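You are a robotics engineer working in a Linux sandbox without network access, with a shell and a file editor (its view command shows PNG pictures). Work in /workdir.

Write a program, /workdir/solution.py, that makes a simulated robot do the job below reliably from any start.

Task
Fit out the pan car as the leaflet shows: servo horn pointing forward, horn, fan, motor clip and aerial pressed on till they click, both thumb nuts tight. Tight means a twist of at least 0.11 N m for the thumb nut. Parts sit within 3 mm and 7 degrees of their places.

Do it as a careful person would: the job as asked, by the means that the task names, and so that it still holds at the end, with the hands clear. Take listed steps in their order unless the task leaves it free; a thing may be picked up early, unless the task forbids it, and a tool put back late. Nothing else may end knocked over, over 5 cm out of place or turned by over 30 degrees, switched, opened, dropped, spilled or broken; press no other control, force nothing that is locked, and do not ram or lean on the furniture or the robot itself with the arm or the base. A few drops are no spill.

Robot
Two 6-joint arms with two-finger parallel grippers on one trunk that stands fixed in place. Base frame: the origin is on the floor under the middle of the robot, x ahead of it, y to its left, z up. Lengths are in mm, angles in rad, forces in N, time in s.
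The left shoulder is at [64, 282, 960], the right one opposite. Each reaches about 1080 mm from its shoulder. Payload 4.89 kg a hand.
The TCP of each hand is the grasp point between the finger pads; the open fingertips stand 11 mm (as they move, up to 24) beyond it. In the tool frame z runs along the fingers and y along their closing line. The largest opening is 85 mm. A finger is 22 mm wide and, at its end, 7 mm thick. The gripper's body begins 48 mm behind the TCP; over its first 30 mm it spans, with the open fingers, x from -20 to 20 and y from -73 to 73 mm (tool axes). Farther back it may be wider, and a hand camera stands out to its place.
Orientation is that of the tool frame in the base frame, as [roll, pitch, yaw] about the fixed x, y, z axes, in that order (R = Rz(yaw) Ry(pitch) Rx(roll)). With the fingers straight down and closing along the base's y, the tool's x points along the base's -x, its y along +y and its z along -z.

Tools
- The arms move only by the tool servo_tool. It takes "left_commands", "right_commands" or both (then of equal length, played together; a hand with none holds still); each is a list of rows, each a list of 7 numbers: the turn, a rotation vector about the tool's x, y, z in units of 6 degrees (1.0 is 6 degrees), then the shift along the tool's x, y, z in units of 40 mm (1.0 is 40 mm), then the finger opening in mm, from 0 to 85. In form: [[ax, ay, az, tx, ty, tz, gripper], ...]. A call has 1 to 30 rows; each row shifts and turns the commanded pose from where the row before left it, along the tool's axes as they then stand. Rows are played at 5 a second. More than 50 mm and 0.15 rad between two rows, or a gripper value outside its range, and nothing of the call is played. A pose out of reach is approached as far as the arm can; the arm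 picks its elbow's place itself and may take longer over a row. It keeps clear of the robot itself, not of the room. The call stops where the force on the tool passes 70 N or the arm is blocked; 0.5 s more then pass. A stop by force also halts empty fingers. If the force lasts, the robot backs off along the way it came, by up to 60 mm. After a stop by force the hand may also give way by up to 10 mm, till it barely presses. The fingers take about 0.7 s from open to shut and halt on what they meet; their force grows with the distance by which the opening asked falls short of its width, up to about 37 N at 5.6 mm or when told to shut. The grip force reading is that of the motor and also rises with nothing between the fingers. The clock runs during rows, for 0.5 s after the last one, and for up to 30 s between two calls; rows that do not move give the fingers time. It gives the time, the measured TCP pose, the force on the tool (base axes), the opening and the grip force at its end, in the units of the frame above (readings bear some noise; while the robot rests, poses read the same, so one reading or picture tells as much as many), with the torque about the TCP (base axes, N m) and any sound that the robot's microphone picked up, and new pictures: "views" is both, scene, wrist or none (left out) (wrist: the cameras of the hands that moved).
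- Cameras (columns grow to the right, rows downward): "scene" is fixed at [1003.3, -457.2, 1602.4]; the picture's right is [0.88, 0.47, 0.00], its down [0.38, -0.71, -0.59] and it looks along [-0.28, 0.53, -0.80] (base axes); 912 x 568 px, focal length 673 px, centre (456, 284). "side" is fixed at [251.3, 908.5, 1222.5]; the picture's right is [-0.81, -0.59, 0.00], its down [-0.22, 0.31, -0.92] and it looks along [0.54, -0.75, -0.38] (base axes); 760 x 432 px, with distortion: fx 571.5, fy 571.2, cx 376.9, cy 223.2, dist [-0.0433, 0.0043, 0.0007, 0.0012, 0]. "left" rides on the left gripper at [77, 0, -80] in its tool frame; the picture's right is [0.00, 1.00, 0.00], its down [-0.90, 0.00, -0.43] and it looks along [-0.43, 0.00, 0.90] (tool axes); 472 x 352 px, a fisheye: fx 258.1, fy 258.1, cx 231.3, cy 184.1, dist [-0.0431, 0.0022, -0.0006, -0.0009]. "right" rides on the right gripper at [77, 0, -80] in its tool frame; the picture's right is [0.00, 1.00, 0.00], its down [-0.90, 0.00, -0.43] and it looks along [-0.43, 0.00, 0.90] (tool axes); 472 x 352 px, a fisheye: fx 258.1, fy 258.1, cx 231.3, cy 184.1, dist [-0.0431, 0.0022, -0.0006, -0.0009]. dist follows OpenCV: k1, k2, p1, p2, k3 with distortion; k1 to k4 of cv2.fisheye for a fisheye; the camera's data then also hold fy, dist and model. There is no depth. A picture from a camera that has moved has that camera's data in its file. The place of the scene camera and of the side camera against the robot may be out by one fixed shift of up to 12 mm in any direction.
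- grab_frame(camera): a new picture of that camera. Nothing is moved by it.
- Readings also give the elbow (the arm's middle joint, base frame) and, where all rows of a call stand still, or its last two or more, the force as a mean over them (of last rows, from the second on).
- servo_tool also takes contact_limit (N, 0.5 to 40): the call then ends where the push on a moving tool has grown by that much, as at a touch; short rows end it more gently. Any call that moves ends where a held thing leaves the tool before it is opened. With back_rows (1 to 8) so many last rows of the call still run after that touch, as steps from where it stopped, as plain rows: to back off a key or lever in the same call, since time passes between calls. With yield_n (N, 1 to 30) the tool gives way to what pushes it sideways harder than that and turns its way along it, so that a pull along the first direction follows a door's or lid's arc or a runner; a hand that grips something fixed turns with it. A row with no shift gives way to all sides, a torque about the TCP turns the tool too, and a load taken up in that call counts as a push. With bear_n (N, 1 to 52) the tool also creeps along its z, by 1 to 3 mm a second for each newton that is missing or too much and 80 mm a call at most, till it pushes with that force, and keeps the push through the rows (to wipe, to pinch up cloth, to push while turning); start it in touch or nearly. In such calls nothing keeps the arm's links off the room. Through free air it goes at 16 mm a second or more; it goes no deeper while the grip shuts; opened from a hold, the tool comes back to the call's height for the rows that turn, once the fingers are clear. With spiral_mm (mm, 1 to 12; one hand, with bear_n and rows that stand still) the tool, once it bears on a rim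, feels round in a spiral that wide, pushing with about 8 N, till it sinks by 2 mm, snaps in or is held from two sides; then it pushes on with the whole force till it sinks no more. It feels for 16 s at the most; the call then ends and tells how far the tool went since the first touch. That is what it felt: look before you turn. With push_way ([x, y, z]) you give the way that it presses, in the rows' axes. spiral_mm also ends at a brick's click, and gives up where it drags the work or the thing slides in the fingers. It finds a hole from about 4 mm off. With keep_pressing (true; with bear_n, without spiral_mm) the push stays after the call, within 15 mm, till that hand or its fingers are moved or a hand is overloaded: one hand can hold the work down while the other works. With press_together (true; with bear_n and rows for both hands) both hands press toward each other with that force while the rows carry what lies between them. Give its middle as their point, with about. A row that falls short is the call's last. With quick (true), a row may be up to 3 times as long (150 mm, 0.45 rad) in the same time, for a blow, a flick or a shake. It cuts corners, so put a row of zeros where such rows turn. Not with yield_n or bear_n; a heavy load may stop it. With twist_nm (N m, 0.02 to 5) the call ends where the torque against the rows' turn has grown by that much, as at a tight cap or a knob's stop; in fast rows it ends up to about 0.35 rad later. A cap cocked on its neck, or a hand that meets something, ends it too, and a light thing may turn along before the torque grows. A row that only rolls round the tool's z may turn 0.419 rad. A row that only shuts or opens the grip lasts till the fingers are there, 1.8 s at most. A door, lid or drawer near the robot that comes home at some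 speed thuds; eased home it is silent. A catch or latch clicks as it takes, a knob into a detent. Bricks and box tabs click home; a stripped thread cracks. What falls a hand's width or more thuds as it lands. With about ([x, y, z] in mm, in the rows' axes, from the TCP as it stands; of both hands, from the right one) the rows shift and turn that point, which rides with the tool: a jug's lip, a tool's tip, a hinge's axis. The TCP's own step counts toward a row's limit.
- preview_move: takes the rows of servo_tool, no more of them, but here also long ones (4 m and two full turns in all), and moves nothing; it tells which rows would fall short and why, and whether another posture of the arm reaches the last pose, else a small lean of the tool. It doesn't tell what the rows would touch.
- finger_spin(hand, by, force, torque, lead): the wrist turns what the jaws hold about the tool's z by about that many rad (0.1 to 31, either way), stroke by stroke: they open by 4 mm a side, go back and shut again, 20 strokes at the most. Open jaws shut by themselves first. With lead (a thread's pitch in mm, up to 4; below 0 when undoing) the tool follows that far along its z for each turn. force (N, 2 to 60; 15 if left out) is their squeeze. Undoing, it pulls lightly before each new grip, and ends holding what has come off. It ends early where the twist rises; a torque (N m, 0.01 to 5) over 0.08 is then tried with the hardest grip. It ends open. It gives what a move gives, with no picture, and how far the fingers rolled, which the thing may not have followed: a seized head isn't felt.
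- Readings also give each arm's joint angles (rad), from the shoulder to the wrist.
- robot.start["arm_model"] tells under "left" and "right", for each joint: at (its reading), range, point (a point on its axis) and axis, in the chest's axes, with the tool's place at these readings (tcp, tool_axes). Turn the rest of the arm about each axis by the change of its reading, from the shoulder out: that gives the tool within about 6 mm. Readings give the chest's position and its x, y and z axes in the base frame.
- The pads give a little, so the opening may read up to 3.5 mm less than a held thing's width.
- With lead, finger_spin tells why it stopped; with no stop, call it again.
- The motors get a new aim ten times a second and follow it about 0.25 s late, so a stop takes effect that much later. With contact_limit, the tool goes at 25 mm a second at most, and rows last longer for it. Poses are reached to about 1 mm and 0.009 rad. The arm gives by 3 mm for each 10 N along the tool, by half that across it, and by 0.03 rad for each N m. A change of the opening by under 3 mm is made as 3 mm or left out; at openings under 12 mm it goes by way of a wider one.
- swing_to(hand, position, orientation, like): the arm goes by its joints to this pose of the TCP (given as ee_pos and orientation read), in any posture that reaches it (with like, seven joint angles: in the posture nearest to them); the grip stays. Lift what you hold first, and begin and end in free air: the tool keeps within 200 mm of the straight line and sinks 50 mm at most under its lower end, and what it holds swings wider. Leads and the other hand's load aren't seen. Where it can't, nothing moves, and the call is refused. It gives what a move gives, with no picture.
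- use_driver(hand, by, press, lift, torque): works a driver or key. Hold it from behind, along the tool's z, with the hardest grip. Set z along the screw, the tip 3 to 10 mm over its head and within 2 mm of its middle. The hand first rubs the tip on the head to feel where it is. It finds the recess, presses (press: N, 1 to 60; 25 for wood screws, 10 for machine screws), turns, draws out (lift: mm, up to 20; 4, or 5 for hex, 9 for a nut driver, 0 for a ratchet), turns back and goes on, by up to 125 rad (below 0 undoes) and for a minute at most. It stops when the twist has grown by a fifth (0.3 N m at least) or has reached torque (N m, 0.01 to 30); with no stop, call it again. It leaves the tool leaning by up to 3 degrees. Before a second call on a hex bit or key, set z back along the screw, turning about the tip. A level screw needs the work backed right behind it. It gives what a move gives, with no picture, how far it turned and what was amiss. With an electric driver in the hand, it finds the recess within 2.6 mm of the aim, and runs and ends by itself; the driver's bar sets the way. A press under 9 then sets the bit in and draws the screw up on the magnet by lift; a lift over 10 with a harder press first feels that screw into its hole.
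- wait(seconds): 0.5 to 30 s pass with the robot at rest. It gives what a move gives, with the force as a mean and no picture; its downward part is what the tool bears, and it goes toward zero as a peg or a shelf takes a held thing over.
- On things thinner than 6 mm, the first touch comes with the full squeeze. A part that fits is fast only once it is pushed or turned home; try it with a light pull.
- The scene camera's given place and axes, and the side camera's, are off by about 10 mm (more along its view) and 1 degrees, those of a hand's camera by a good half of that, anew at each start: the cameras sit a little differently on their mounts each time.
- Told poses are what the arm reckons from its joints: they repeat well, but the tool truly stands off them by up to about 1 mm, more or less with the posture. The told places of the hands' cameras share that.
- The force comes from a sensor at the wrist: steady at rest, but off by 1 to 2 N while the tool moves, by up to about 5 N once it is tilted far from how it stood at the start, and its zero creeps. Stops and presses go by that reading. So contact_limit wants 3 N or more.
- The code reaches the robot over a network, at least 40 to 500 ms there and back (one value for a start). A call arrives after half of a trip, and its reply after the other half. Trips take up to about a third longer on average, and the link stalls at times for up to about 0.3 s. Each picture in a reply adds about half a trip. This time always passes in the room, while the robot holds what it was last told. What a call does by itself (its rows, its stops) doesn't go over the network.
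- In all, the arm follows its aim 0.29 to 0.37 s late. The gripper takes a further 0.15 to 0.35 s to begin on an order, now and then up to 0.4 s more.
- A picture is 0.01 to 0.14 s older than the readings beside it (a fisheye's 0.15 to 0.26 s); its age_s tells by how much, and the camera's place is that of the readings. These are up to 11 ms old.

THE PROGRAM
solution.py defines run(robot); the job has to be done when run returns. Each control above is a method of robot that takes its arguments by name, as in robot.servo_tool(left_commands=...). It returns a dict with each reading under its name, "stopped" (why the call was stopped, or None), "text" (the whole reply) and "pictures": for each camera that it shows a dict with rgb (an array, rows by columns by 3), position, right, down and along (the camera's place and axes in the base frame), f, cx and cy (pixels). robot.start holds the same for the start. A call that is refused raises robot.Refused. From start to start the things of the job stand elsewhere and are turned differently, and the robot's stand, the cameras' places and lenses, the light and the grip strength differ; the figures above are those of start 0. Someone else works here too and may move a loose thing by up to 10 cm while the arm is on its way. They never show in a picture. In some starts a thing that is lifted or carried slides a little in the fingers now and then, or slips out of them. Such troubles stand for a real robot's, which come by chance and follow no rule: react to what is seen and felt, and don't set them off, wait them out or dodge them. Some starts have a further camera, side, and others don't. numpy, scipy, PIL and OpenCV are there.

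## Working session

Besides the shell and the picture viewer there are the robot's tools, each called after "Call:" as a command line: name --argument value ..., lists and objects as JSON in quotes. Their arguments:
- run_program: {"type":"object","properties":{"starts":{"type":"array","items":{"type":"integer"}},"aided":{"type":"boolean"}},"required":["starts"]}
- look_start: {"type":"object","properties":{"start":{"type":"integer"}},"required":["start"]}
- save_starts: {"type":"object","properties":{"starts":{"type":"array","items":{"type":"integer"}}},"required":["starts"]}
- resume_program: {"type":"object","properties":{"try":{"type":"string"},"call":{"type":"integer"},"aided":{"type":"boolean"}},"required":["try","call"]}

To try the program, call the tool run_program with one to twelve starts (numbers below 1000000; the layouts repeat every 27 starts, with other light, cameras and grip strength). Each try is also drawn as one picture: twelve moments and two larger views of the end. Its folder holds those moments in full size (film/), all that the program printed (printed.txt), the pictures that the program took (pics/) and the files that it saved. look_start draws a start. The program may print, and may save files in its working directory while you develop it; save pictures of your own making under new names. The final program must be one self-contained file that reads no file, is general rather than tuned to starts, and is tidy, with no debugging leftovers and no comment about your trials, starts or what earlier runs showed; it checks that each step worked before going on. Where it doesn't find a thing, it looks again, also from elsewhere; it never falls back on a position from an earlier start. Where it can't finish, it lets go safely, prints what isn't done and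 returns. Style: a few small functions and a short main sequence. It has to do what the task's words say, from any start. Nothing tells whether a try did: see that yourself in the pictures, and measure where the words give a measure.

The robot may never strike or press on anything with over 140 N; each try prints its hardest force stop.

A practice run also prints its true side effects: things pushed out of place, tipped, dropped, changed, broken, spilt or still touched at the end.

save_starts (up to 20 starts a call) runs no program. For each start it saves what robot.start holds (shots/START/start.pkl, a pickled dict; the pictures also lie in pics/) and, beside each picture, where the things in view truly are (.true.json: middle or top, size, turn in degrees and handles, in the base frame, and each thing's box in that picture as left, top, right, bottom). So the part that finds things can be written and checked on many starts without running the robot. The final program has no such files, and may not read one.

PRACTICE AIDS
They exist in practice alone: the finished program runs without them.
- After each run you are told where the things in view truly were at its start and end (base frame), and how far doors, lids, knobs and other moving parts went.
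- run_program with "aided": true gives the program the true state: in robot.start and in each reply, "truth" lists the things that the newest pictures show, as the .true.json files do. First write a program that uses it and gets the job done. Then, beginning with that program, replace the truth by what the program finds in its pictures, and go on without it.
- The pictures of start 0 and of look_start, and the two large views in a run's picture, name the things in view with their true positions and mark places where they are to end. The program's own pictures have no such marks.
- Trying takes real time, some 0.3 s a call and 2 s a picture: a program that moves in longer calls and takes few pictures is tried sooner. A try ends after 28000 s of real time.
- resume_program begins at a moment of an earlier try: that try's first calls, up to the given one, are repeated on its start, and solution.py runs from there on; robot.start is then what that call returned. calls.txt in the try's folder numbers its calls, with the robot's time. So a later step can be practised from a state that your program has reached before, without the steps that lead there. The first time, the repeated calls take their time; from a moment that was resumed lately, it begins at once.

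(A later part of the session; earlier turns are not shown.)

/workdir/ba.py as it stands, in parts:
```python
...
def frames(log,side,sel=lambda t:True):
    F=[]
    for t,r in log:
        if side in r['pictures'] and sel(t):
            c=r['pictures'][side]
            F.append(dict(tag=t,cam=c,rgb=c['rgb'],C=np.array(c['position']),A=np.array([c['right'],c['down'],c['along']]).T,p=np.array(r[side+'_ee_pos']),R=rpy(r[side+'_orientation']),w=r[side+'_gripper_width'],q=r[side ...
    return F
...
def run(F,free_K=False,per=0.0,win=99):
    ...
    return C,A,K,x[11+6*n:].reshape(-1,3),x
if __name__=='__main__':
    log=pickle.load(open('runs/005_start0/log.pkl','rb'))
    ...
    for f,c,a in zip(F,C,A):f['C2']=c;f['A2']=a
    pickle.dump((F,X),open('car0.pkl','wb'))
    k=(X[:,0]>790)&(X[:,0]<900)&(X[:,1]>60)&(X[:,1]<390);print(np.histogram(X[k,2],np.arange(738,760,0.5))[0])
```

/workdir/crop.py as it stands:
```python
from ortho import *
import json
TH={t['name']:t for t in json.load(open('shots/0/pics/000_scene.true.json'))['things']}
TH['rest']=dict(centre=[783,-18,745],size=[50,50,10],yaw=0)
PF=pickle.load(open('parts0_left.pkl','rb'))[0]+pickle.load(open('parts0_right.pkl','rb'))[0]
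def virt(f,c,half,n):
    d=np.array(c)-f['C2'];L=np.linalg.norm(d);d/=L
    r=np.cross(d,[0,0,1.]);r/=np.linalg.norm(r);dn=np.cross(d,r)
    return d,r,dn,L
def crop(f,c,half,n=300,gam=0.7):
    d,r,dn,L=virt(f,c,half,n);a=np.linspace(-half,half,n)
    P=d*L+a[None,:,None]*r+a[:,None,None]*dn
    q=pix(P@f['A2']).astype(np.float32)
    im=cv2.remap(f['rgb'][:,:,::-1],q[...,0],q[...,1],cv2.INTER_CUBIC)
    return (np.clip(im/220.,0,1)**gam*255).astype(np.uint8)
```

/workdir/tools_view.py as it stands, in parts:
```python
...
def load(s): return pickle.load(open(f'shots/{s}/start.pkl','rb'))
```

Call:
run_program --starts '[22]' --aided true

```text
start 22: the program ran to its end; ended at 497 s after 327 calls; force stops 0; side effects: none; picture: runs/007_start22/film.png
truly, at the start (base frame, mm): pan car chassis middle [848.0, 129.0, 769.0], turned -94.0 degrees; steering servo middle [833.0, 377.0, 761.0], turned 6.0 degrees; radio receiver middle [694.0, 164.0, 748.0], turned 151.0 degrees; speed controller middle [696.0, 70.0, 752.0], turned 170.0 degrees; lap transponder middle [885.0, 352.0, 747.0], turned 158.0 degrees; short race battery middle [690.0, -161.0, 752.0], turned -93.0 degrees; battery strap middle [888.0, -195.0, 745.0], turned -83.0 degrees; foam bumper middle [655.0, 342.0, 749.0], turned 60.0 degrees; bumper brace middle [839.0, 459.0, 744.0], turned 80.0 degrees; brushless motor middle [826.0, -261.0, 758.0], turned 65.0 degrees; servo horn middle [932.0, 392.0, 745.0], turned 37.0 degrees; cooling fan middle [687.0, 245.0, 745.0], turned -93.0 degrees; motor clip middle [713.0, -93.0, 747.0], turned 75.0 degrees; aerial mast middle [791.0, 417.0, 782.0], turned -60.0 degrees; thumb nut middle [898.0, -115.0, 746.0],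 turned -112.0 degrees; thumb nut middle [648.0, -279.0, 746.0], turned 154.0 degrees
truly, at the end (base frame, mm): pan car chassis middle [848.0, 129.0, 769.0], turned -94.0 degrees; steering servo middle [833.0, 377.0, 761.0], turned 6.0 degrees; radio receiver middle [694.0, 164.0, 748.0], turned 151.0 degrees; speed controller middle [696.0, 70.0, 752.0], turned 170.0 degrees; lap transponder middle [885.0, 352.0, 747.0], turned 158.0 degrees; short race battery middle [690.0, -161.0, 752.0], turned -93.0 degrees; battery strap middle [888.0, -195.0, 745.0], turned -83.0 degrees; foam bumper middle [655.0, 342.0, 749.0], turned 60.0 degrees; bumper brace middle [839.0, 459.0, 744.0], turned 80.0 degrees; brushless motor middle [826.0, -261.0, 758.0], turned 65.0 degrees; servo horn middle [932.0, 392.0, 745.0], turned 37.0 degrees; cooling fan middle [687.0, 245.0, 745.0], turned -93.0 degrees; motor clip middle [713.0, -93.0, 747.0], turned 75.0 degrees; aerial mast middle [791.0, 417.0, 782.0], turned -60.0 degrees; thumb nut middle [898.0, -115.0, 746.0], turned -112.0 degrees; thumb nut middle [648.0, -279.0, 746.0], turned 154.0 degrees
```

```bash
cd /workdir; cat runs/007_start22/ctl.txt; export OMP_NUM_THREADS=1; python3 - <<'E'
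from ba import *
import collections
log=pickle.load(open('runs/007_start22/log.pkl','rb'))
print(collections.Counter(t for t,r in log if isinstance(t,str)))
F=frames(log,'left')
C,A,K,X,x=run(F,False,0.3,20);print(np.median(X[abs(X[:,2]-740)<2,2]),np.median(X[abs(X[:,2]-749)<2,2]))
for f,c,a in zip(F,C,A):f['C2']=c;f['A2']=a;f.pop('de')
pickle.dump((F,X),open(f'parts22.pkl','wb'))
E
```

```text
start [700.5 298.9 900.1]
zero 4.3 d [-0.4  0.5  0.2] r [-1. -2.  0.] p [700.1 299.4 900.3]
zero 5.3 d [0. 0. 0.] r [0. 0. 0.] p [700.1 299.4 900.3]
zero 6.4 d [0. 0. 0.] r [0. 0. 0.] p [700.1 299.4 900.3]
y0.1 7.4 d [0. 0. 0.] r [0. 0. 0.] p [700.1 299.4 900.3]
y0.1 8.5 d [0. 0. 0.] r [0. 0. 0.] p [700.1 299.4 900.3]
y0.1 9.5 d [0. 0. 0.] r [0. 0. 0.] p [700.1 299.4 900.3]
y0.3 10.6 d [0.2 1.2 0. ] r [0. 0. 0.] p [700.3 300.6 900.3]
y0.3 11.6 d [ 0.  -0.2  0.1] r [0. 0. 0.] p [700.3 300.4 900.4]
y0.3 12.7 d [0. 0. 0.] r [0. 0. 0.] p [700.3 300.4 900.4]
y-0.3 13.7 d [0. 0. 0.] r [0. 0. 0.] p [700.3 300.4 900.4]
y-0.3 14.8 d [0. 0. 0.] r [0. 0. 0.] p [700.3 300.4 900.4]
y0.6 15.8 d [0. 0. 0.] r [0. 0. 0.] p [700.3 300.4 900.4]
y-0.6 16.9 d [0. 0. 0.] r [0. 0. 0.] p [700.3 300.4 900.4]
y1 17.9 d [-0.5  0.7  0.2] r [0. 0. 0.] p [699.8 301.1 900.6]
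y-1 19.0 d [ 0.4 -0.9 -0.3] r [0. 0. 0.] p [700.2 300.2 900.3]
y1 20.1 d [-0.4  1.   0. ] r [0. 0. 0.] p [699.8 301.2 900.3]
y-1 21.1 d [ 0.7 -1.   0.2] r [0. 0. 0.] p [700.5 300.2 900.5]
y3 22.2 d [-0.6  3.1 -0.2] r [0. 0. 0.] p [699.9 303.3 900.3]
y-3 23.2 d [ 0.9 -3.2  0.1] r [0. 0. 0.] p [700.8 300.1 900.4]
y10 24.3 d [-0.3 10.2 -0.1] r [0. 0. 0.] p [700.5 310.3 900.3]
y-10 25.3 d [ -0.2 -10.4   0.2] r [0. 0. 0.] p [700.3 299.9 900.5]
z0.3 26.4 d [ 0.1  0.2 -0.1] r [0. 0. 0.] p [700.4 300.1 900.4]
z0.3 27.4 d [-0.2 -0.1 -0.9] r [0. 0. 0.] p [700.2 300.  899.5]
z-0.3 28.5 d [ 0.   0.  -0.1] r [0. 0. 0.] p [700.2 300.  899.4]
z1 29.5 d [0. 0. 0.] r [0. 0. 0.] p [700.2 300.  899.4]
z1 30.6 d [ 0.1  0.  -0.9] r [0. 0. 0.] p [700.3 300.  898.5]
z1 31.6 d [ 0.1  0.1 -1.2] r [0. 0. 0.] p [700.4 300.1 897.3]
z1 32.7 d [-0.1 -0.1 -0.8] r [0. 0. 0.] p [700.3 300.  896.5]
z-4 33.8 d [0.1 0.1 3.6] r [0. 0. 0.] p [700.4 300.1 900.1]
ry0.2 34.8 d [0.  0.  0.5] r [0. 0. 0.] p [700.4 300.1 900.6]
ry0.2 35.9 d [ 0.   0.  -0.1] r [0. 0. 0.] p [700.4 300.1 900.5]
ry-0.2 36.9 d [0. 0. 0.] r [0. 0. 0.] p [700.4 300.1 900.5]
ry1 38.0 d [ 0.  -0.1  0.1] r [-2.2 21.  -1.2] p [700.4 300.  900.6]
ry-1 39.0 d [-0.3  0.1 -0.2] r [ -0.  -19.    1.2] p [700.1 300.1 900.4]
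z20 in 5 40.9 d [  0.1  -0.2 -20.3] r [0. 0. 0.] p [700.2 299.9 880.1]
zero 41.9 d [0.  0.  0.2] r [0. 0. 0.] p [700.2 299.9 880.3]
z-20 in 5 43.8 d [-0.1  0.1 19.4] r [0. 0. 0.] p [700.1 300.  899.7]
zero 44.8 d [0.1 0.  0. ] r [0. 0. 0.] p [700.2 300.  899.7]
y120 46.3 d [-1.000e-01  1.202e+02 -1.000e-01] r [-2. -2.  0.] p [700.1 420.2 899.6]
zero 47.4 d [ 0.1 -0.4  0. ] r [ 2.  2. -0.] p [700.2 419.8 899.6]
zero 48.8 d [0. 0. 0.] r [0. 0. 0.] p [700.2 419.8 899.6]
y-120 hold 50.9 d [ 1.000e-01 -1.199e+02  2.000e-01] r [0. 0. 0.] p [700.3 299.9 899.8]
zero 51.9 d [0.  0.1 0. ] r [0. 0. 0.] p [700.3 300.  899.8]
conv [ 0.1  0.2 -0.1] [-0.1  2.6 -1.5]
conv [ 0.1  0.2 -0.3] [-1.6  1.3 -3.5]
conv [-0.7 -0.4  0.5] [ 4.6 -7.9  5.5]
conv [ 0.   0.4 -0.3] [-3.   2.7 -3.5]
conv [ 0.3 -0.5 -0.2] [-2.2  2.   5.5]
conv [-0.2  0.5  0. ] [ 2.  -4.9 -3.5]
Counter({'car': 51, 'foam bumper': 14, 'short race battery': 11, 'servo horn': 8, 'lap transponder': 8})
matches 44988 36795 h [ 0.47  2.24  3.43  0.12 -0.32  0.27] med 0.1973388296289628
pts 2678 obs 13919 med 0.104 h [ 0.65  2.27  3.64  0.23 -0.39  0.22] K [ 2.581e+02  2.313e+02  1.841e+02 -4.310e-02  2.200e-03] frame sd [0.12 0.15 0.16 0.15 0.11 0.19]
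740.3846595917582 748.6979419944089
```

```bash
cd /workdir
export OMP_NUM_THREADS=1; python3 - <<'E'
from crop import *
F22=pickle.load(open('parts22.pkl','rb'))[0]
rows=[]
for n,c,half in [('servo horn',(932,392,745),20),('lap transponder',(885,352,747),20),('short race battery',(690,-161,752),58)]:
    F=[f for f in F22 if f['tag']==n];idx=np.linspace(0,len(F)-1,6).round().astype(int)
    rows.append(np.hstack([crop(F[i],c,half,gam=0.9) for i in idx]))
a=np.radians(86);ex=np.array([np.cos(a),np.sin(a),0]);ey=np.array([-np.sin(a),np.cos(a),0]);O=np.array([848,129,740.])
FC=[f for f in F22 if f['tag']=='car']
for P,half in (((-108.5,8,20),36),((23.5,3.5,14),14),((-40.5,60,28),22)):
    c=O+P[0]*ex+P[1]*ey+[0,0,P[2]]
    def ok(f):
        q=pix((c-f['C2'])@f['A2']);return 40<q[0]<430 and 40<q[1]<230 and (c-f['C2'])@f['A2'][:,2]>0
    F=sorted([f for f in FC if ok(f)],key=lambda f:np.linalg.norm(c-f['C2']))[:6]
    rows.append(np.hstack([crop(f,c,half,gam=0.6) for f in F]))
cv2.imwrite('v/a.png',np.vstack(rows))
E
```

```text
(no output)
```

View /workdir/v/a.png

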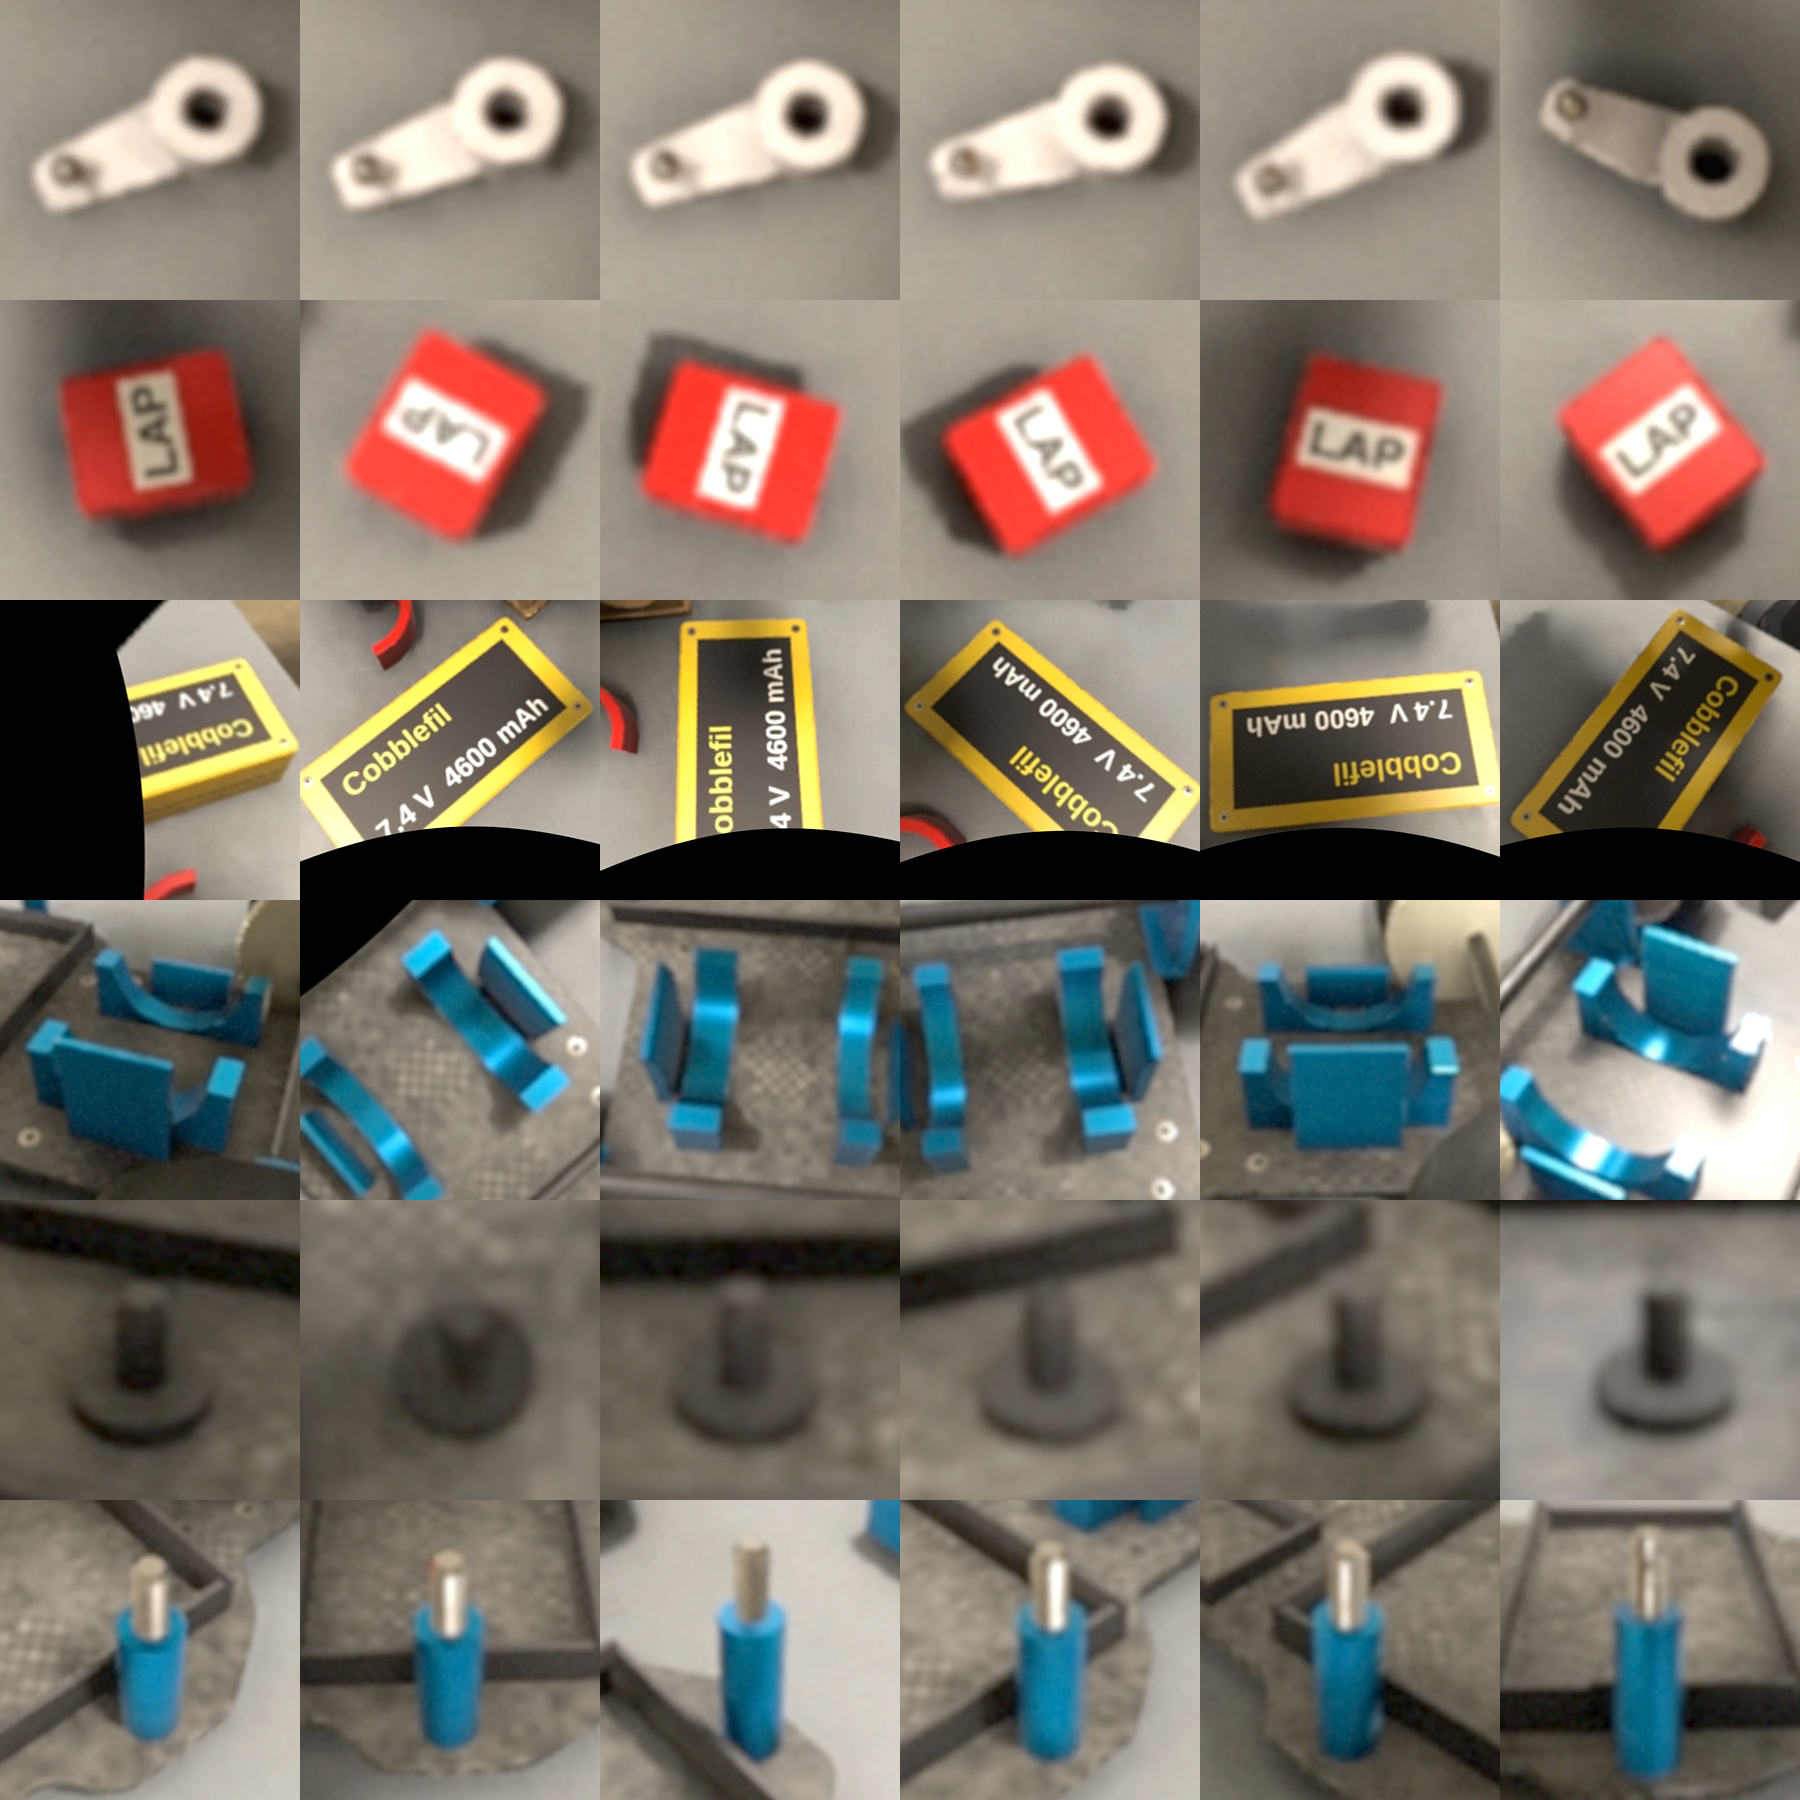

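```bash
mkdir -p /workdir/src; cd /workdir; cat > src/a_geometry.py <<'E'
"""Fits out the pan car, step by step as its leaflet shows.

Every thing is described by a few solids. The hand cameras find the things by colour and then
measure them by fitting the solids' edges to the pictures. Lengths are in mm, angles in degrees,
poses are 4 x 4 matrices.
"""
import itertools
from dataclasses import dataclass

import cv2
import numpy as np
from scipy import sparse
from scipy.optimize import least_squares
from scipy.sparse.linalg import spsolve
from scipy.spatial.transform import Rotation


class Trouble(Exception):
    """A step did not go as it should."""


# ---------------------------------------------------------------- poses and solids

def frame(place, axes):
    T = np.eye(4)
    T[:3, :3], T[:3, 3] = axes, place
    return T


def shift(x=0.0, y=0.0, z=0.0):
    return frame((x, y, z), np.eye(3))


def turn(x=0.0, y=0.0, z=0.0):
    return frame(0, Rotation.from_rotvec(np.radians([x, y, z])).as_matrix())


def inverse(T):
    return frame(-T[:3, 3] @ T[:3, :3], T[:3, :3].T)


def apply(T, points):
    return np.asarray(points) @ T[:3, :3].T + T[:3, 3]


def unit(v):
    return v / (np.linalg.norm(v, axis=-1, keepdims=True) + 1e-12)


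def heading(T):
    return np.degrees(np.arctan2(T[1, 0] - T[0, 1], T[0, 0] + T[1, 1]))


def gap(A, B):
    """Distance and angle between two poses."""
    cosine = (np.trace(A[:3, :3].T @ B[:3, :3]) - 1) / 2
    return np.linalg.norm(A[:3, 3] - B[:3, 3]), np.degrees(np.arccos(np.clip(cosine, -1, 1)))


def prism(outline, low, high, colour=None, along='z'):
    """A solid as its two end rings; the outline gives the two other coordinates in their order."""
    outline = np.asarray(outline, float)
    return np.array([np.insert(outline, 'xyz'.index(along), end, axis=1) for end in (low, high)]), colour


def circle(r, a=0.0, b=0.0, sides=24):
    t = np.arange(sides) * 2 * np.pi / sides
    return np.c_[a + r * np.cos(t), b + r * np.sin(t)]


def oblong(half_a, half_b, a=0.0, b=0.0):
    return np.array([(1, 1), (-1, 1), (-1, -1), (1, -1)]) * (half_a, half_b) + (a, b)


def mirrored(half):
    return list(half) + [(a, -b) for a, b in half[::-1]]


def mark(outline, z, colour=None):
    """A label or hole on a level face."""
    return prism(outline, z, z, colour)


class Shape:
    """A union of solids: knows its edges and what it hides."""

    def __init__(self, solids, spacing=1.5):
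        self.solids = solids
        self.corners = np.concatenate([rings.reshape(-1, 3) for rings, _ in solids])
        self.low, self.high = self.corners.min(0), self.corners.max(0)
        self.middle = (self.low + self.high) / 2
        planes, edges, first = [], [], 0
        for rings, _ in solids:
            n = rings.shape[1]
            area = unit(np.cross(rings[0], np.roll(rings[0], -1, 0)).sum(0))
            sides = unit(np.cross(np.roll(rings[0], -1, 0) - rings[0], area))
            rise = rings[1, 0] - rings[0, 0]
            up = unit(rise) if rise.any() else np.array([0, 0, 1.0])
            for i in range(n):
                a, b = first + i, first + (i + 1) % n
                edges.append((a + n, b + n, up, sides[i] if rise.any() else up))
                if rise.any():
                    edges += [(a, b, -up, sides[i]), (a, a + n, sides[i - 1], sides[i])]
            if rise.any():
                normals, on = np.r_[sides, [-up, up]], np.r_[rings[0], rings[:, 0]]
                planes.append(np.c_[normals, (normals * on).sum(1)])
            first += 2 * n
        self.planes = np.concatenate(planes).astype(np.float32)
        self.starts = np.cumsum([0] + [len(p) for p in planes[:-1]])
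        if spacing:
            self.sample_edges(edges, spacing)

    def sample_edges(self, edges, spacing):
        a, b, n1, n2 = (np.array(column) for column in zip(*edges))
        counts = np.ceil(np.linalg.norm(self.corners[b] - self.corners[a], axis=1) / spacing).astype(int)
        share = np.concatenate([(np.arange(c) + 0.5) / c for c in counts])[:, None]
        a, b, n1, n2 = (np.repeat(v, counts, axis=0) for v in (a, b, n1, n2))
        points = self.corners[a] * (1 - share) + self.corners[b] * share
        cosine = (n1 * n2).sum(1)
        filled = sum(self.holds(points + 0.3 * (i * n1 + j * n2)).astype(int) for i in (-1, 1) for j in (-1, 1))
        painted = (cosine > 0.9999) & (n1[:, 2] > 0.9999)
        keep = painted | np.where(cosine < 0.8, (filled != 2) & (filled != 4), ~self.holds(points + 0.3 * n1))
        self.ends, self.share = (a[keep], b[keep]), share[keep]
        self.points, self.tangents = points[keep], unit(self.corners[b] - self.corners[a])[keep]
        self.faces, self.sharp = (n1[keep], n2[keep]), (painted | (cosine < 0.8))[keep]

    def holds(self, points):
        outside = points.astype(np.float32) @ self.planes[:, :3].T - self.planes[:, 3]
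        return (np.maximum.reduceat(outside, self.starts, axis=1) < 0).any(1)

    def hides(self, eye, points, margin=-0.25):
        """Whether the shape, grown by margin, lies between the eye and each point (in its own frame)."""
        room = self.planes[:, 3] + margin - self.planes[:, :3] @ eye.astype(np.float32)
        speed = (points - eye).astype(np.float32) @ self.planes[:, :3].T + np.float32(1e-7)
        t = room / speed
        enter = np.maximum.reduceat(np.where(speed < 0, t, 0), self.starts, axis=1)
        leave = np.minimum.reduceat(np.where(speed > 0, t, 1), self.starts, axis=1)
        return (enter < leave).any(1)

    def outline_from(self, eye):
        """Indices of the edge points that show from the eye (in the shape's frame)."""
        one, two = ((normals * (eye - self.points)).sum(1) > 0 for normals in self.faces)
        shown = np.flatnonzero((one | two) & (self.sharp | (one != two)))
        return shown[~self.hides(eye, self.points[shown])]
E
cat > models_q.py <<'E'
def transponder():
    return [prism(oblong(q(9), q(11)), 0, q(14), 'red'), mark(oblong(q(8), q(3.5)), 14, 'white')]


def servo():
    top = q(33)
    return [prism(oblong(q(10), q(20)), 0, top, 'purple'), prism(oblong(q(9), q(27)), q(27), q(29.5), 'purple'),
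            prism(circle(q(8), 0, q(-10)), top, q(38), 'purple'), prism(circle(q(2.5), 0, q(-10), 12), 38, q(43), 'yellow'),
            prism(oblong(10.05, 20.05), q(17), q(26))]


def horn():
    top = q(10)
    return [prism(circle(q(7)), 0, top, 'white'), prism(mirrored([(4, q(5.5)), (q(24), q(3.5))]), 0, q(4), 'white'),
            mark(circle(q(2.7), sides=12), top), mark(circle(q(1.8), q(19), sides=8), q(9))]


def controller():
    top, fin = q(15), q(20)
    return ([prism(oblong(q(19), q(16)), 0, top, 'blue'), prism(oblong(q(17), q(15)), top, fin, 'blue')]
            + [prism(circle(q(1.2), x, y, 8), fin, q(24)) for x, y in oblong(q(12), q(12))])


def receiver():
    top = q(16)
    return [prism(oblong(q(18), q(12)), 0, top, 'white')] + [
        mark(oblong(q(2.5), q(1), x * q(13.5), y * q(2)), top) for x in (-1, 1) for y in (-3, -1, 1, 3)]


def fan():
    top = q(10)
    return ([prism(oblong(q(15), q(15)), 0, top, 'black'), mark(circle(q(13)), top), mark(circle(q(4.5), sides=12), q(9.5), 'white')]
            + [mark(circle(q(1.8), x, y, 8), top) for x, y in oblong(q(12), q(12))])


def motor():
    can = circle(q(18), 0, 18, 32)
    a, b = q(17), q(-20)
    return [prism(can, a, q(25), 'black', 'y'), prism(circle(q(17.9), 0, 18, 32), b, a, 'metal', 'y'), prism(can, q(-25), b, 'purple', 'y'),
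            prism(circle(q(10), 0, 18), q(-39), q(-32), 'black', 'y')]


def clip():
    t = np.radians(np.linspace(0, 180, 13))
    inner, outer = (np.r_[[(r, 0)], np.c_[r * np.cos(t), q(1.5) + r * np.sin(t)][1:-1], [(-r, 0)]] for r in (q(18.5), q(23.5)))
    return [prism([inner[i], outer[i], outer[i + 1], inner[i + 1]], -q(7), q(7), 'red', 'y') for i in range(12)]


def battery():
    top = q(25)
    return [prism(oblong(q(23.5), q(48)), 0, top, 'yellow'), mark(oblong(q(17.5), q(41)), top, 'black')]


def strap():
    top, w = q(3), q(8)
    return ([prism(mirrored([(w, 65), (5, q(68)), (-5, q(68)), (-w, 65)]), 0, top, 'orange'), prism(oblong(w, q(48)), top, q(10), 'orange')]
            + [mark(circle(q(3.2), 0, y * q(60), 12), top) for y in (-1, 1)])


def nut():
    top = q(13)
    return [prism(circle(q(9.2)), 0, top, 'yellow'), mark(circle(q(3), sides=12), top)]


def foam():
    top = q(18)
    return ([prism(mirrored([(q(-19), q(66)), (q(-8), q(64)), (q(4), q(55)), (q(13), q(38)), (q(18), q(15))]), 0, top, 'black')]
            + [mark(circle(q(3.2), q(-2), y * q(30), 12), top) for y in (-1, 1)])


def brace():
    top, w = q(9), q(9)
    return ([prism(mirrored([(w, 37), (6, q(40)), (-6, q(40)), (-w, 37)]), 0, top, 'green')]
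            + [mark(circle(q(3.3), 0, y * q(30), 12), top) for y in (-1, 1)] + [mark(circle(q(4), 0, y * q(14), 12), top) for y in (-1, 0, 1)])


def aerial():
    return [prism(circle(q(7.5)), 0, q(15), 'pink'), prism(circle(q(2), sides=12), 15, 74, 'pink'), prism(circle(q(2.6), sides=12), q(74), q(84), 'black')]


def pocket(x, y, half_x, half_y, floor, rim, wall):
    return ([prism(oblong(wall / 2, half_y + wall, x + s * (half_x + wall / 2), y), floor, rim, 'black') for s in (-1, 1)]
            + [prism(oblong(half_x, wall / 2, x, y + s * (half_y + wall / 2)), floor, rim, 'black') for s in (-1, 1)])


def car():
    deck = q(8.8)
    plate = [(q(-167), q(27)), (q(-160), q(40)), (q(-150), q(42)), (q(-80), q(42)), (q(-70), q(56)), (q(-53), q(67)), (q(-28), q(67)), (q(-19), q(58)), (q(50), q(58)),
             (q(89), q(36)), (q(124), q(34)), (q(136), q(43)), (q(166), q(43)), (q(173.5), q(27))]
    block = q(17)
    solids = [prism(mirrored(plate), q(6), deck, 'black'), prism(oblong(q(13.5), q(18), q(112.5)), deck, block, 'black'),
              prism(circle(q(7), q(23.5), q(3.5)), deck, q(11), 'black'), prism(circle(q(2.5), 23.5, 3.5, 12), 11, q(21), 'black'),
              prism(circle(q(24), -146, q(29)), q(-38), q(-32), 'white', 'y'), prism(circle(q(3), q(-146), q(29), 12), -62, 62, 'black', 'y'),
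              prism(oblong(q(12), q(1.5), q(-108.5), q(28)), deck, q(32), 'blue'), prism(oblong(q(12), q(1.5), q(-108.5), q(-29)), deck, q(22), 'blue')]
    solids += pocket(q(-40.5), q(0), q(24), q(48.5), deck, q(17), q(2.5)) + pocket(q(23.5), q(37), q(18.5), q(12.5), deck, q(15), q(2.5))
    solids += pocket(q(23.5), q(-34), q(19.5), q(16.5), deck, q(15), q(2.5)) + pocket(q(71.5), q(10), q(10.5), q(20.5), deck, q(21), q(2.5))
    solids += pocket(q(112.5), q(0), q(9.5), q(11.5), block, q(22), q(2.5))
    for s in (-1, 1):
        solids += [prism(circle(q(4.5), q(-40.5), s * q(60), 16), deck, q(34), 'blue'), prism(circle(q(2.5), -40.5, s * 60, 12), 34, q(46)),
                   prism(circle(q(3), q(155.5), s * q(30), 12), deck, q(55), 'black'),
                   prism(circle(q(29), q(-146), q(29), 32), s * q(62), s * q(98), 'black', 'y'),
                   prism(circle(q(28), q(112.5), q(28), 32), s * q(72), s * q(96), 'black', 'y'),
                   prism([(q(99), s * 18), (q(125), s * 18), (q(119), s * q(66)), (q(106), s * q(66))], q(13), q(17), 'black'),
                   prism(oblong(q(3), q(5), -108.5 + s * q(20.5), q(19)), deck, q(29), 'blue'),
                   prism(oblong(q(2.5), q(4), -108.5 + s * q(20.5), q(-18.5)), deck, q(27), 'blue')]
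        solids += [mark(circle(q(2.3), x, s * y, 8), deck) for x, y in ((q(-160.5), q(24)), (q(-88.5), q(34)), (q(-74.5), q(30)))]
    return solids
E
cat > src/c_view.py <<'E'

# ---------------------------------------------------------------- pictures

class View:
    """A hand camera's picture, with the camera's pose and what stands in its way."""

    def __init__(self, picture, eye, blockers=()):
        self.rgb = picture['rgb']
        self.focal, self.centre = np.array([picture['f'], picture['fy']]), np.array([picture['cx'], picture['cy']])
        self.bend = np.r_[picture['dist'][::-1], 1]
        self.eye, self.blockers = eye, list(blockers)
        self.smooth = cv2.GaussianBlur(self.rgb.astype(np.float32), (0, 0), 0.7)

    def pixels(self, local):
        r = np.hypot(local[..., 0], local[..., 1]) + 1e-9
        angle = np.arctan2(r, local[..., 2])
        return self.centre + self.focal * local[..., :2] * (angle * np.polyval(self.bend, angle ** 2) / r)[..., None]

    def rays(self, pixels):
        flat = (pixels - self.centre) / self.focal
        angle = bent = np.linalg.norm(flat, axis=-1, keepdims=True)
        for _ in range(5):
            angle = bent / np.polyval(self.bend, angle ** 2)
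        return np.concatenate([unit(flat) * np.sin(angle), np.cos(angle)], axis=-1)

    def project(self, points):
        return self.pixels(apply(inverse(self.eye), points))

    def inside(self, pixels, border=5):
        size = np.array(self.rgb.shape[1::-1])
        return (((pixels > border) & (pixels < size - 1 - border)).all(-1)
                & (np.linalg.norm(pixels - self.centre, axis=-1) < 0.52 * size[0] - border))

    def read(self, pixels):
        return cv2.remap(self.smooth, pixels.astype(np.float32), None, cv2.INTER_LINEAR)

    def sees(self, points, others=()):
        seen = self.inside(self.project(points))
        for shape, T in self.blockers + list(others):
            back = inverse(T)
            seen[seen] = ~shape.hides(apply(back, self.eye[:3, 3]), apply(back, points[seen]), margin=0.6)
        return seen


class Edges:
    """The edge points of a posed shape that show in a view, and the contrast across each of them."""
    STEP = 0.5

    def __init__(self, view, shape, T, reach, others=(), grey=1.0):
        shown = shape.outline_from(apply(inverse(T), view.eye[:3, 3]))
        self.index = shown[view.sees(apply(T, shape.points[shown]), others)]
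        self.view, self.points = view, shape.points[self.index]
        self.pixels = view.project(apply(T, self.points))
        along = unit(view.project(apply(T, self.points + 0.1 * shape.tangents[self.index])) - self.pixels)
        self.across = along[:, ::-1] * (1, -1)
        self.half = int(reach / self.STEP)
        self.contrast = np.zeros((len(self.points), 2 * self.half + 1))
        if len(self.points):
            steps = np.arange(-self.half - 1, self.half + 2) * self.STEP
            lines = self.pixels[:, None] + steps[:, None] * self.across[:, None]
            colours = sum(view.read(lines + k * along[:, None]) for k in (-1.5, 0, 1.5)) / 3
            change = colours[:, 2:] - colours[:, :-2]
            plain = change.mean(-1, keepdims=True)
            size = np.linalg.norm(1.3 * (change - plain) + grey * plain, axis=-1)
            self.contrast = size / (4 + 0.06 * colours.mean((1, 2)))[:, None]

    def offsets(self, T):
        return ((self.view.project(apply(T, self.points)) - self.pixels) * self.across).sum(1)

    def peaks(self):
        """For each point the offset of the strong edge near it, and that edge's weight."""
        c = self.contrast
        steps = np.arange(1 - self.half, self.half)
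        crest = (c[:, 1:-1] >= c[:, :-2]) & (c[:, 1:-1] > c[:, 2:])
        merit = crest * np.minimum(c[:, 1:-1], 3) * np.exp(-(steps / self.half) ** 2)
        rows, k = np.arange(len(c)), merit.argmax(1) + 1
        before, at, after = c[rows, k - 1], c[rows, k], c[rows, k + 1]
        fine = np.clip(0.5 * (after - before) / np.maximum(2 * at - before - after, 1e-6), -0.5, 0.5)
        return (k - self.half + fine) * self.STEP, crest.any(1) * at ** 2 / (1 + at ** 2)
E
cat > dimfit.py <<'E'
import re,sys,pickle,json
exec(open('src/a_geometry.py').read());exec(open('src/c_view.py').read())
np.set_printoptions(suppress=True,linewidth=200,precision=2)
SRC=open('models_q.py').read()
Q=[];SP=[]
def _sub(m):Q.append(float(m.group(1)));SP.append(m.span());return f'Q[{len(Q)-1}]'
code=re.sub(r'q\((-?[\d.]+)\)',_sub,SRC);Q=np.array(Q);exec(code)
F0=pickle.load(open('parts0_left.pkl','rb'))[0]+pickle.load(open('parts0_right.pkl','rb'))[0]+pickle.load(open('car0.pkl','rb'))[0]
F22=pickle.load(open('parts22.pkl','rb'))[0]
FING=Shape([prism(oblong(22,16,0,s*57),-100,-26) for s in(-1,1)]+[prism(oblong(12,5,0,s*46.5),-100,12) for s in(-1,1)]+[prism(oblong(22,50),-100,-45)],0)
def mk(f):return View(f['cam'],frame(f['C2'],f['A2']),[(FING,frame(f['p'],f['R']))])
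def sets(F,tag,x,y,yaw,pre=np.eye(4)):return [[mk(f) for f in F if f['tag']==tag],shift(x,y,740)@turn(z=yaw)@pre]
JOBS=dict(
 transponder=lambda:[sets(F22,'lap transponder',885,352,158),sets(F0,'lap transponder',977,362,-42)],
 servo=lambda:[sets(F0,'steering servo',689,465,180)],horn=lambda:[sets(F22,'servo horn',932,392,37+180,shift(-8.5))],
 controller=lambda:[sets(F0,'speed controller',670,22,169)],receiver=lambda:[sets(F0,'radio receiver',666,105,16)],
 fan=lambda:[sets(F0,'cooling fan',805,-136,-153)],motor=lambda:[sets(F0,'brushless motor',742,-211,-38+180,shift(0,7))],
 clip=lambda:[sets(F0,'motor clip',631,219,76,shift(0,12.5,7)@turn(x=90))],
 battery=lambda:[sets(F22,'short race battery',690,-161,-93),sets(F0,'short race battery',892,-10,-89)],
 strap=lambda:[sets(F0,'battery strap',865,-122,172)],nut=lambda:[sets(F0,'thumb nut',912,-200,0)],
 foam=lambda:[sets(F22,'foam bumper',655,342,240),sets(F0,'foam bumper',950,497,103)],brace=lambda:[sets(F0,'bumper brace',824,545,153)],
 aerial=lambda:[sets(F0,'aerial mast',704,525,0)],car=lambda:[sets(F0,'car',845,216,90),sets(F22,'car',848,129,86)])
def corners(fn):return np.concatenate([r.reshape(-1,3) for r,_ in fn()])
def overlay(v,sh,T,half,c=None,n=360,gam=0.7):
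    c=apply(T,sh.middle if c is None else c);d=c-v.eye[:3,3];L=np.linalg.norm(d);d/=L
    r=unit(np.cross(d,[0,0,1.]));dn=np.cross(d,r);a=np.linspace(-half,half,n)
    qq=v.project(c+a[None,:,None]*r+a[:,None,None]*dn).astype(np.float32)
    im=cv2.remap(v.rgb[:,:,::-1],qq,None,cv2.INTER_CUBIC);im=(np.clip(im/220.,0,1)**gam*255).astype(np.uint8)
    D=apply(T,sh.points[Edges(v,sh,T,2).index])-v.eye[:3,3];D=D*(L/(D@d))[:,None]
    for x,y in zip(D@r,D@dn):cv2.circle(im,(int(round((x+half)/2/half*(n-1)*16)),int(round((y+half)/2/half*(n-1)*16))),14,(0,255,255) if gam<.7 else (0,255,0),-1,cv2.LINE_AA,4)
    return im
def dimfit(name,reaches=(4,4,3,3,2.5,2.5,2,2,2),grey=1.0):
    fn=globals()[name];S=JOBS[name]();c0=corners(fn);idx=[]
    for i in range(len(Q)):
        Q[i]+=.01;ch=abs(corners(fn)-c0).max()>0;Q[i]-=.01
        if ch:idx.append(i)
    q0=Q[idx].copy();n=len(idx)
    for it,reach in enumerate(reaches):
        sh=Shape(fn(),1.0 if name!='car' else 2.0);dC=[]
        for i in idx:Q[i]+=.01;dC.append((corners(fn)-sh.corners)/.01);Q[i]-=.01
        dC=np.array(dC);J=[];r=[];w=[]
        for k,(V,T) in enumerate(S):
            for v in V:
                e=Edges(v,sh,T,reach,grey=grey)
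                if len(e.index)<5:continue
                g=np.array([e.offsets(T@shift(*d*.01))/.01 for d in np.eye(3)]).T
                a,b=sh.ends[0][e.index],sh.ends[1][e.index];s=sh.share[e.index]
                j=np.zeros((len(a),n+4*len(S)));j[:,:n]=np.einsum('qnk,nk->nq',dC[:,a]*(1-s)+dC[:,b]*s,g)*(it>1)
                j[:,n+4*k:n+4*k+4]=np.array([e.offsets(M@T)/.01 for M in(shift(.01),shift(0,.01),shift(*T[:3,3])@turn(z=.01)@shift(*-T[:3,3]),shift(z=.01))]).T
                o,ww=e.peaks();J.append(j);r.append(o);w.append(ww)
        J=np.concatenate(J);r=np.concatenate(r);w=np.concatenate(w);x=np.zeros(J.shape[1])
        for _ in range(6):
            ww=w/(1+((r-J@x)/(reach/4))**2);pr=np.r_[[2.]*n,[1,1,1,1e5]*len(S)]
            x=np.linalg.solve(J.T@(J*ww[:,None])+np.diag(pr),J.T@(ww*r)+pr*np.r_[q0-Q[idx],np.zeros(4*len(S))])
        Q[idx]+=x[:n]
        for k,s in enumerate(S):
            d=x[n+4*k:n+4*k+4];T=s[1];s[1]=shift(d[0],d[1],d[3])@shift(*T[:3,3])@turn(z=d[2])@shift(*-T[:3,3])@T
    print(name,'med',np.median(abs(r[w>.5])).round(2),[(s[1][:3,3].round(1).tolist(),round(float(heading(s[1])),1)) for s in S])
    print('   ',' '.join(f'{a:g}>{b:.1f}' for a,b in zip(q0,Q[idx])))
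    return Shape(fn()),S
def write():
    s=SRC
    for (a,b),v in list(zip(SP,Q))[::-1]:s=s[:a]+f'q({round(v,1):g})'+s[b:]
    open('models_fit.py','w').write(s)
if __name__=='__main__':
    rows=[]
    for name in sys.argv[1:]:
        sh,S=dimfit(name,grey=1 if name in('horn','receiver','fan','foam','motor','car') else .6);V,T=S[0]
        rows+=[overlay(V[i],sh,T,np.linalg.norm(sh.high-sh.low)*.55,n=300) for i in(len(V)//2-1,len(V)//2)]
    write()
    while len(rows)%6:rows.append(rows[0]*0)
    cv2.imwrite('v/a.png',np.vstack([np.hstack(rows[i:i+6]) for i in range(0,len(rows),6)]))
E
export OMP_NUM_THREADS=1; time python3 dimfit.py transponder servo horn controller receiver fan motor clip battery strap nut foam brace aerial
```

```text
transponder med 0.34 [([884.2, 353.2, 740.0], 158.6), ([976.8, 361.8, 740.0], -42.4)]
    9>8.9 11>10.8 14>13.6 8>7.2 3.5>3.7
servo med 0.4 [([689.4, 464.3, 740.0], -179.6)]
    33>32.4 10>9.9 20>19.5 9>9.0 27>27.0 27>26.8 29.5>26.9 8>8.3 -10>-10.2 38>37.6 2.5>2.2 -10>-9.9 43>42.9 17>15.9 26>24.9
horn med 0.22 [([938.2, 397.9, 740.0], -143.6)]
    10>9.3 7>7.0 5.5>5.6 24>23.9 3.5>3.5 4>4.3 2.7>2.8 1.8>2.1 19>19.7 9>7.7
controller med 0.53 [([670.0, 21.5, 740.0], 168.8)]
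    15>15.0 20>19.6 19>18.3 16>15.7 17>18.2 15>14.9 1.2>1.2 24>23.1 12>11.6 12>11.6
receiver med 0.28 [([665.8, 104.5, 740.0], 16.2)]
    16>15.8 18>17.8 12>11.8 2.5>2.9 1>1.1 13.5>13.5 2>2.0
fan med 0.51 [([805.3, -137.2, 740.0], -152.5)]
    10>11.3 15>15.0 15>15.0 13>13.1 4.5>4.5 9.5>9.5 1.8>2.1 12>11.5 12>11.5
motor med 0.54 [([738.1, -216.9, 740.0], 142.3)]
    18>18.1 17>17.0 -20>-20.0 25>25.8 17.9>18.4 -25>-26.1 10>10.7 -39>-38.8 -32>-31.9
clip med 0.34 [([618.8, 221.3, 747.0], 75.7)]
    1.5>1.8 18.5>18.7 23.5>23.3 7>6.7 7>6.5
battery med 0.31 [([690.3, -160.0, 740.0], -93.4), ([892.1, -10.3, 740.0], -88.4)]
    25>24.9 23.5>23.1 48>48.3 17.5>16.8 41>40.8
strap med 0.4 [([865.1, -123.1, 740.0], 172.0)]
    3>4.3 8>8.0 68>67.9 68>68.0 48>48.1 10>10.7 3.2>3.2 60>60.1
nut med 0.46 [([911.7, -200.5, 740.0], -0.2)]
    13>14.4 9.2>9.2 3>3.0
foam med 0.41 [([653.2, 341.9, 740.0], -120.4), ([950.0, 497.6, 740.0], 103.4)]
    18>17.3 -19>-20.2 66>64.6 -8>-8.1 64>65.6 4>4.6 55>57.2 13>14.2 38>37.9 18>17.4 15>14.5 3.2>2.0 -2>-1.8 30>30.0
brace med 0.38 [([823.6, 543.8, 740.0], 152.7)]
    9>8.5 9>8.9 40>39.5 40>39.6 3.3>3.6 30>29.9 4>4.5 14>14.0
aerial med 0.37 [([704.4, 524.2, 740.0], 9.2)]
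    7.5>7.5 15>13.2 2>1.7 2.6>2.2 74>74.6 84>85.5
real	0m6.284s
user	0m5.553s
sys	0m0.386s
```

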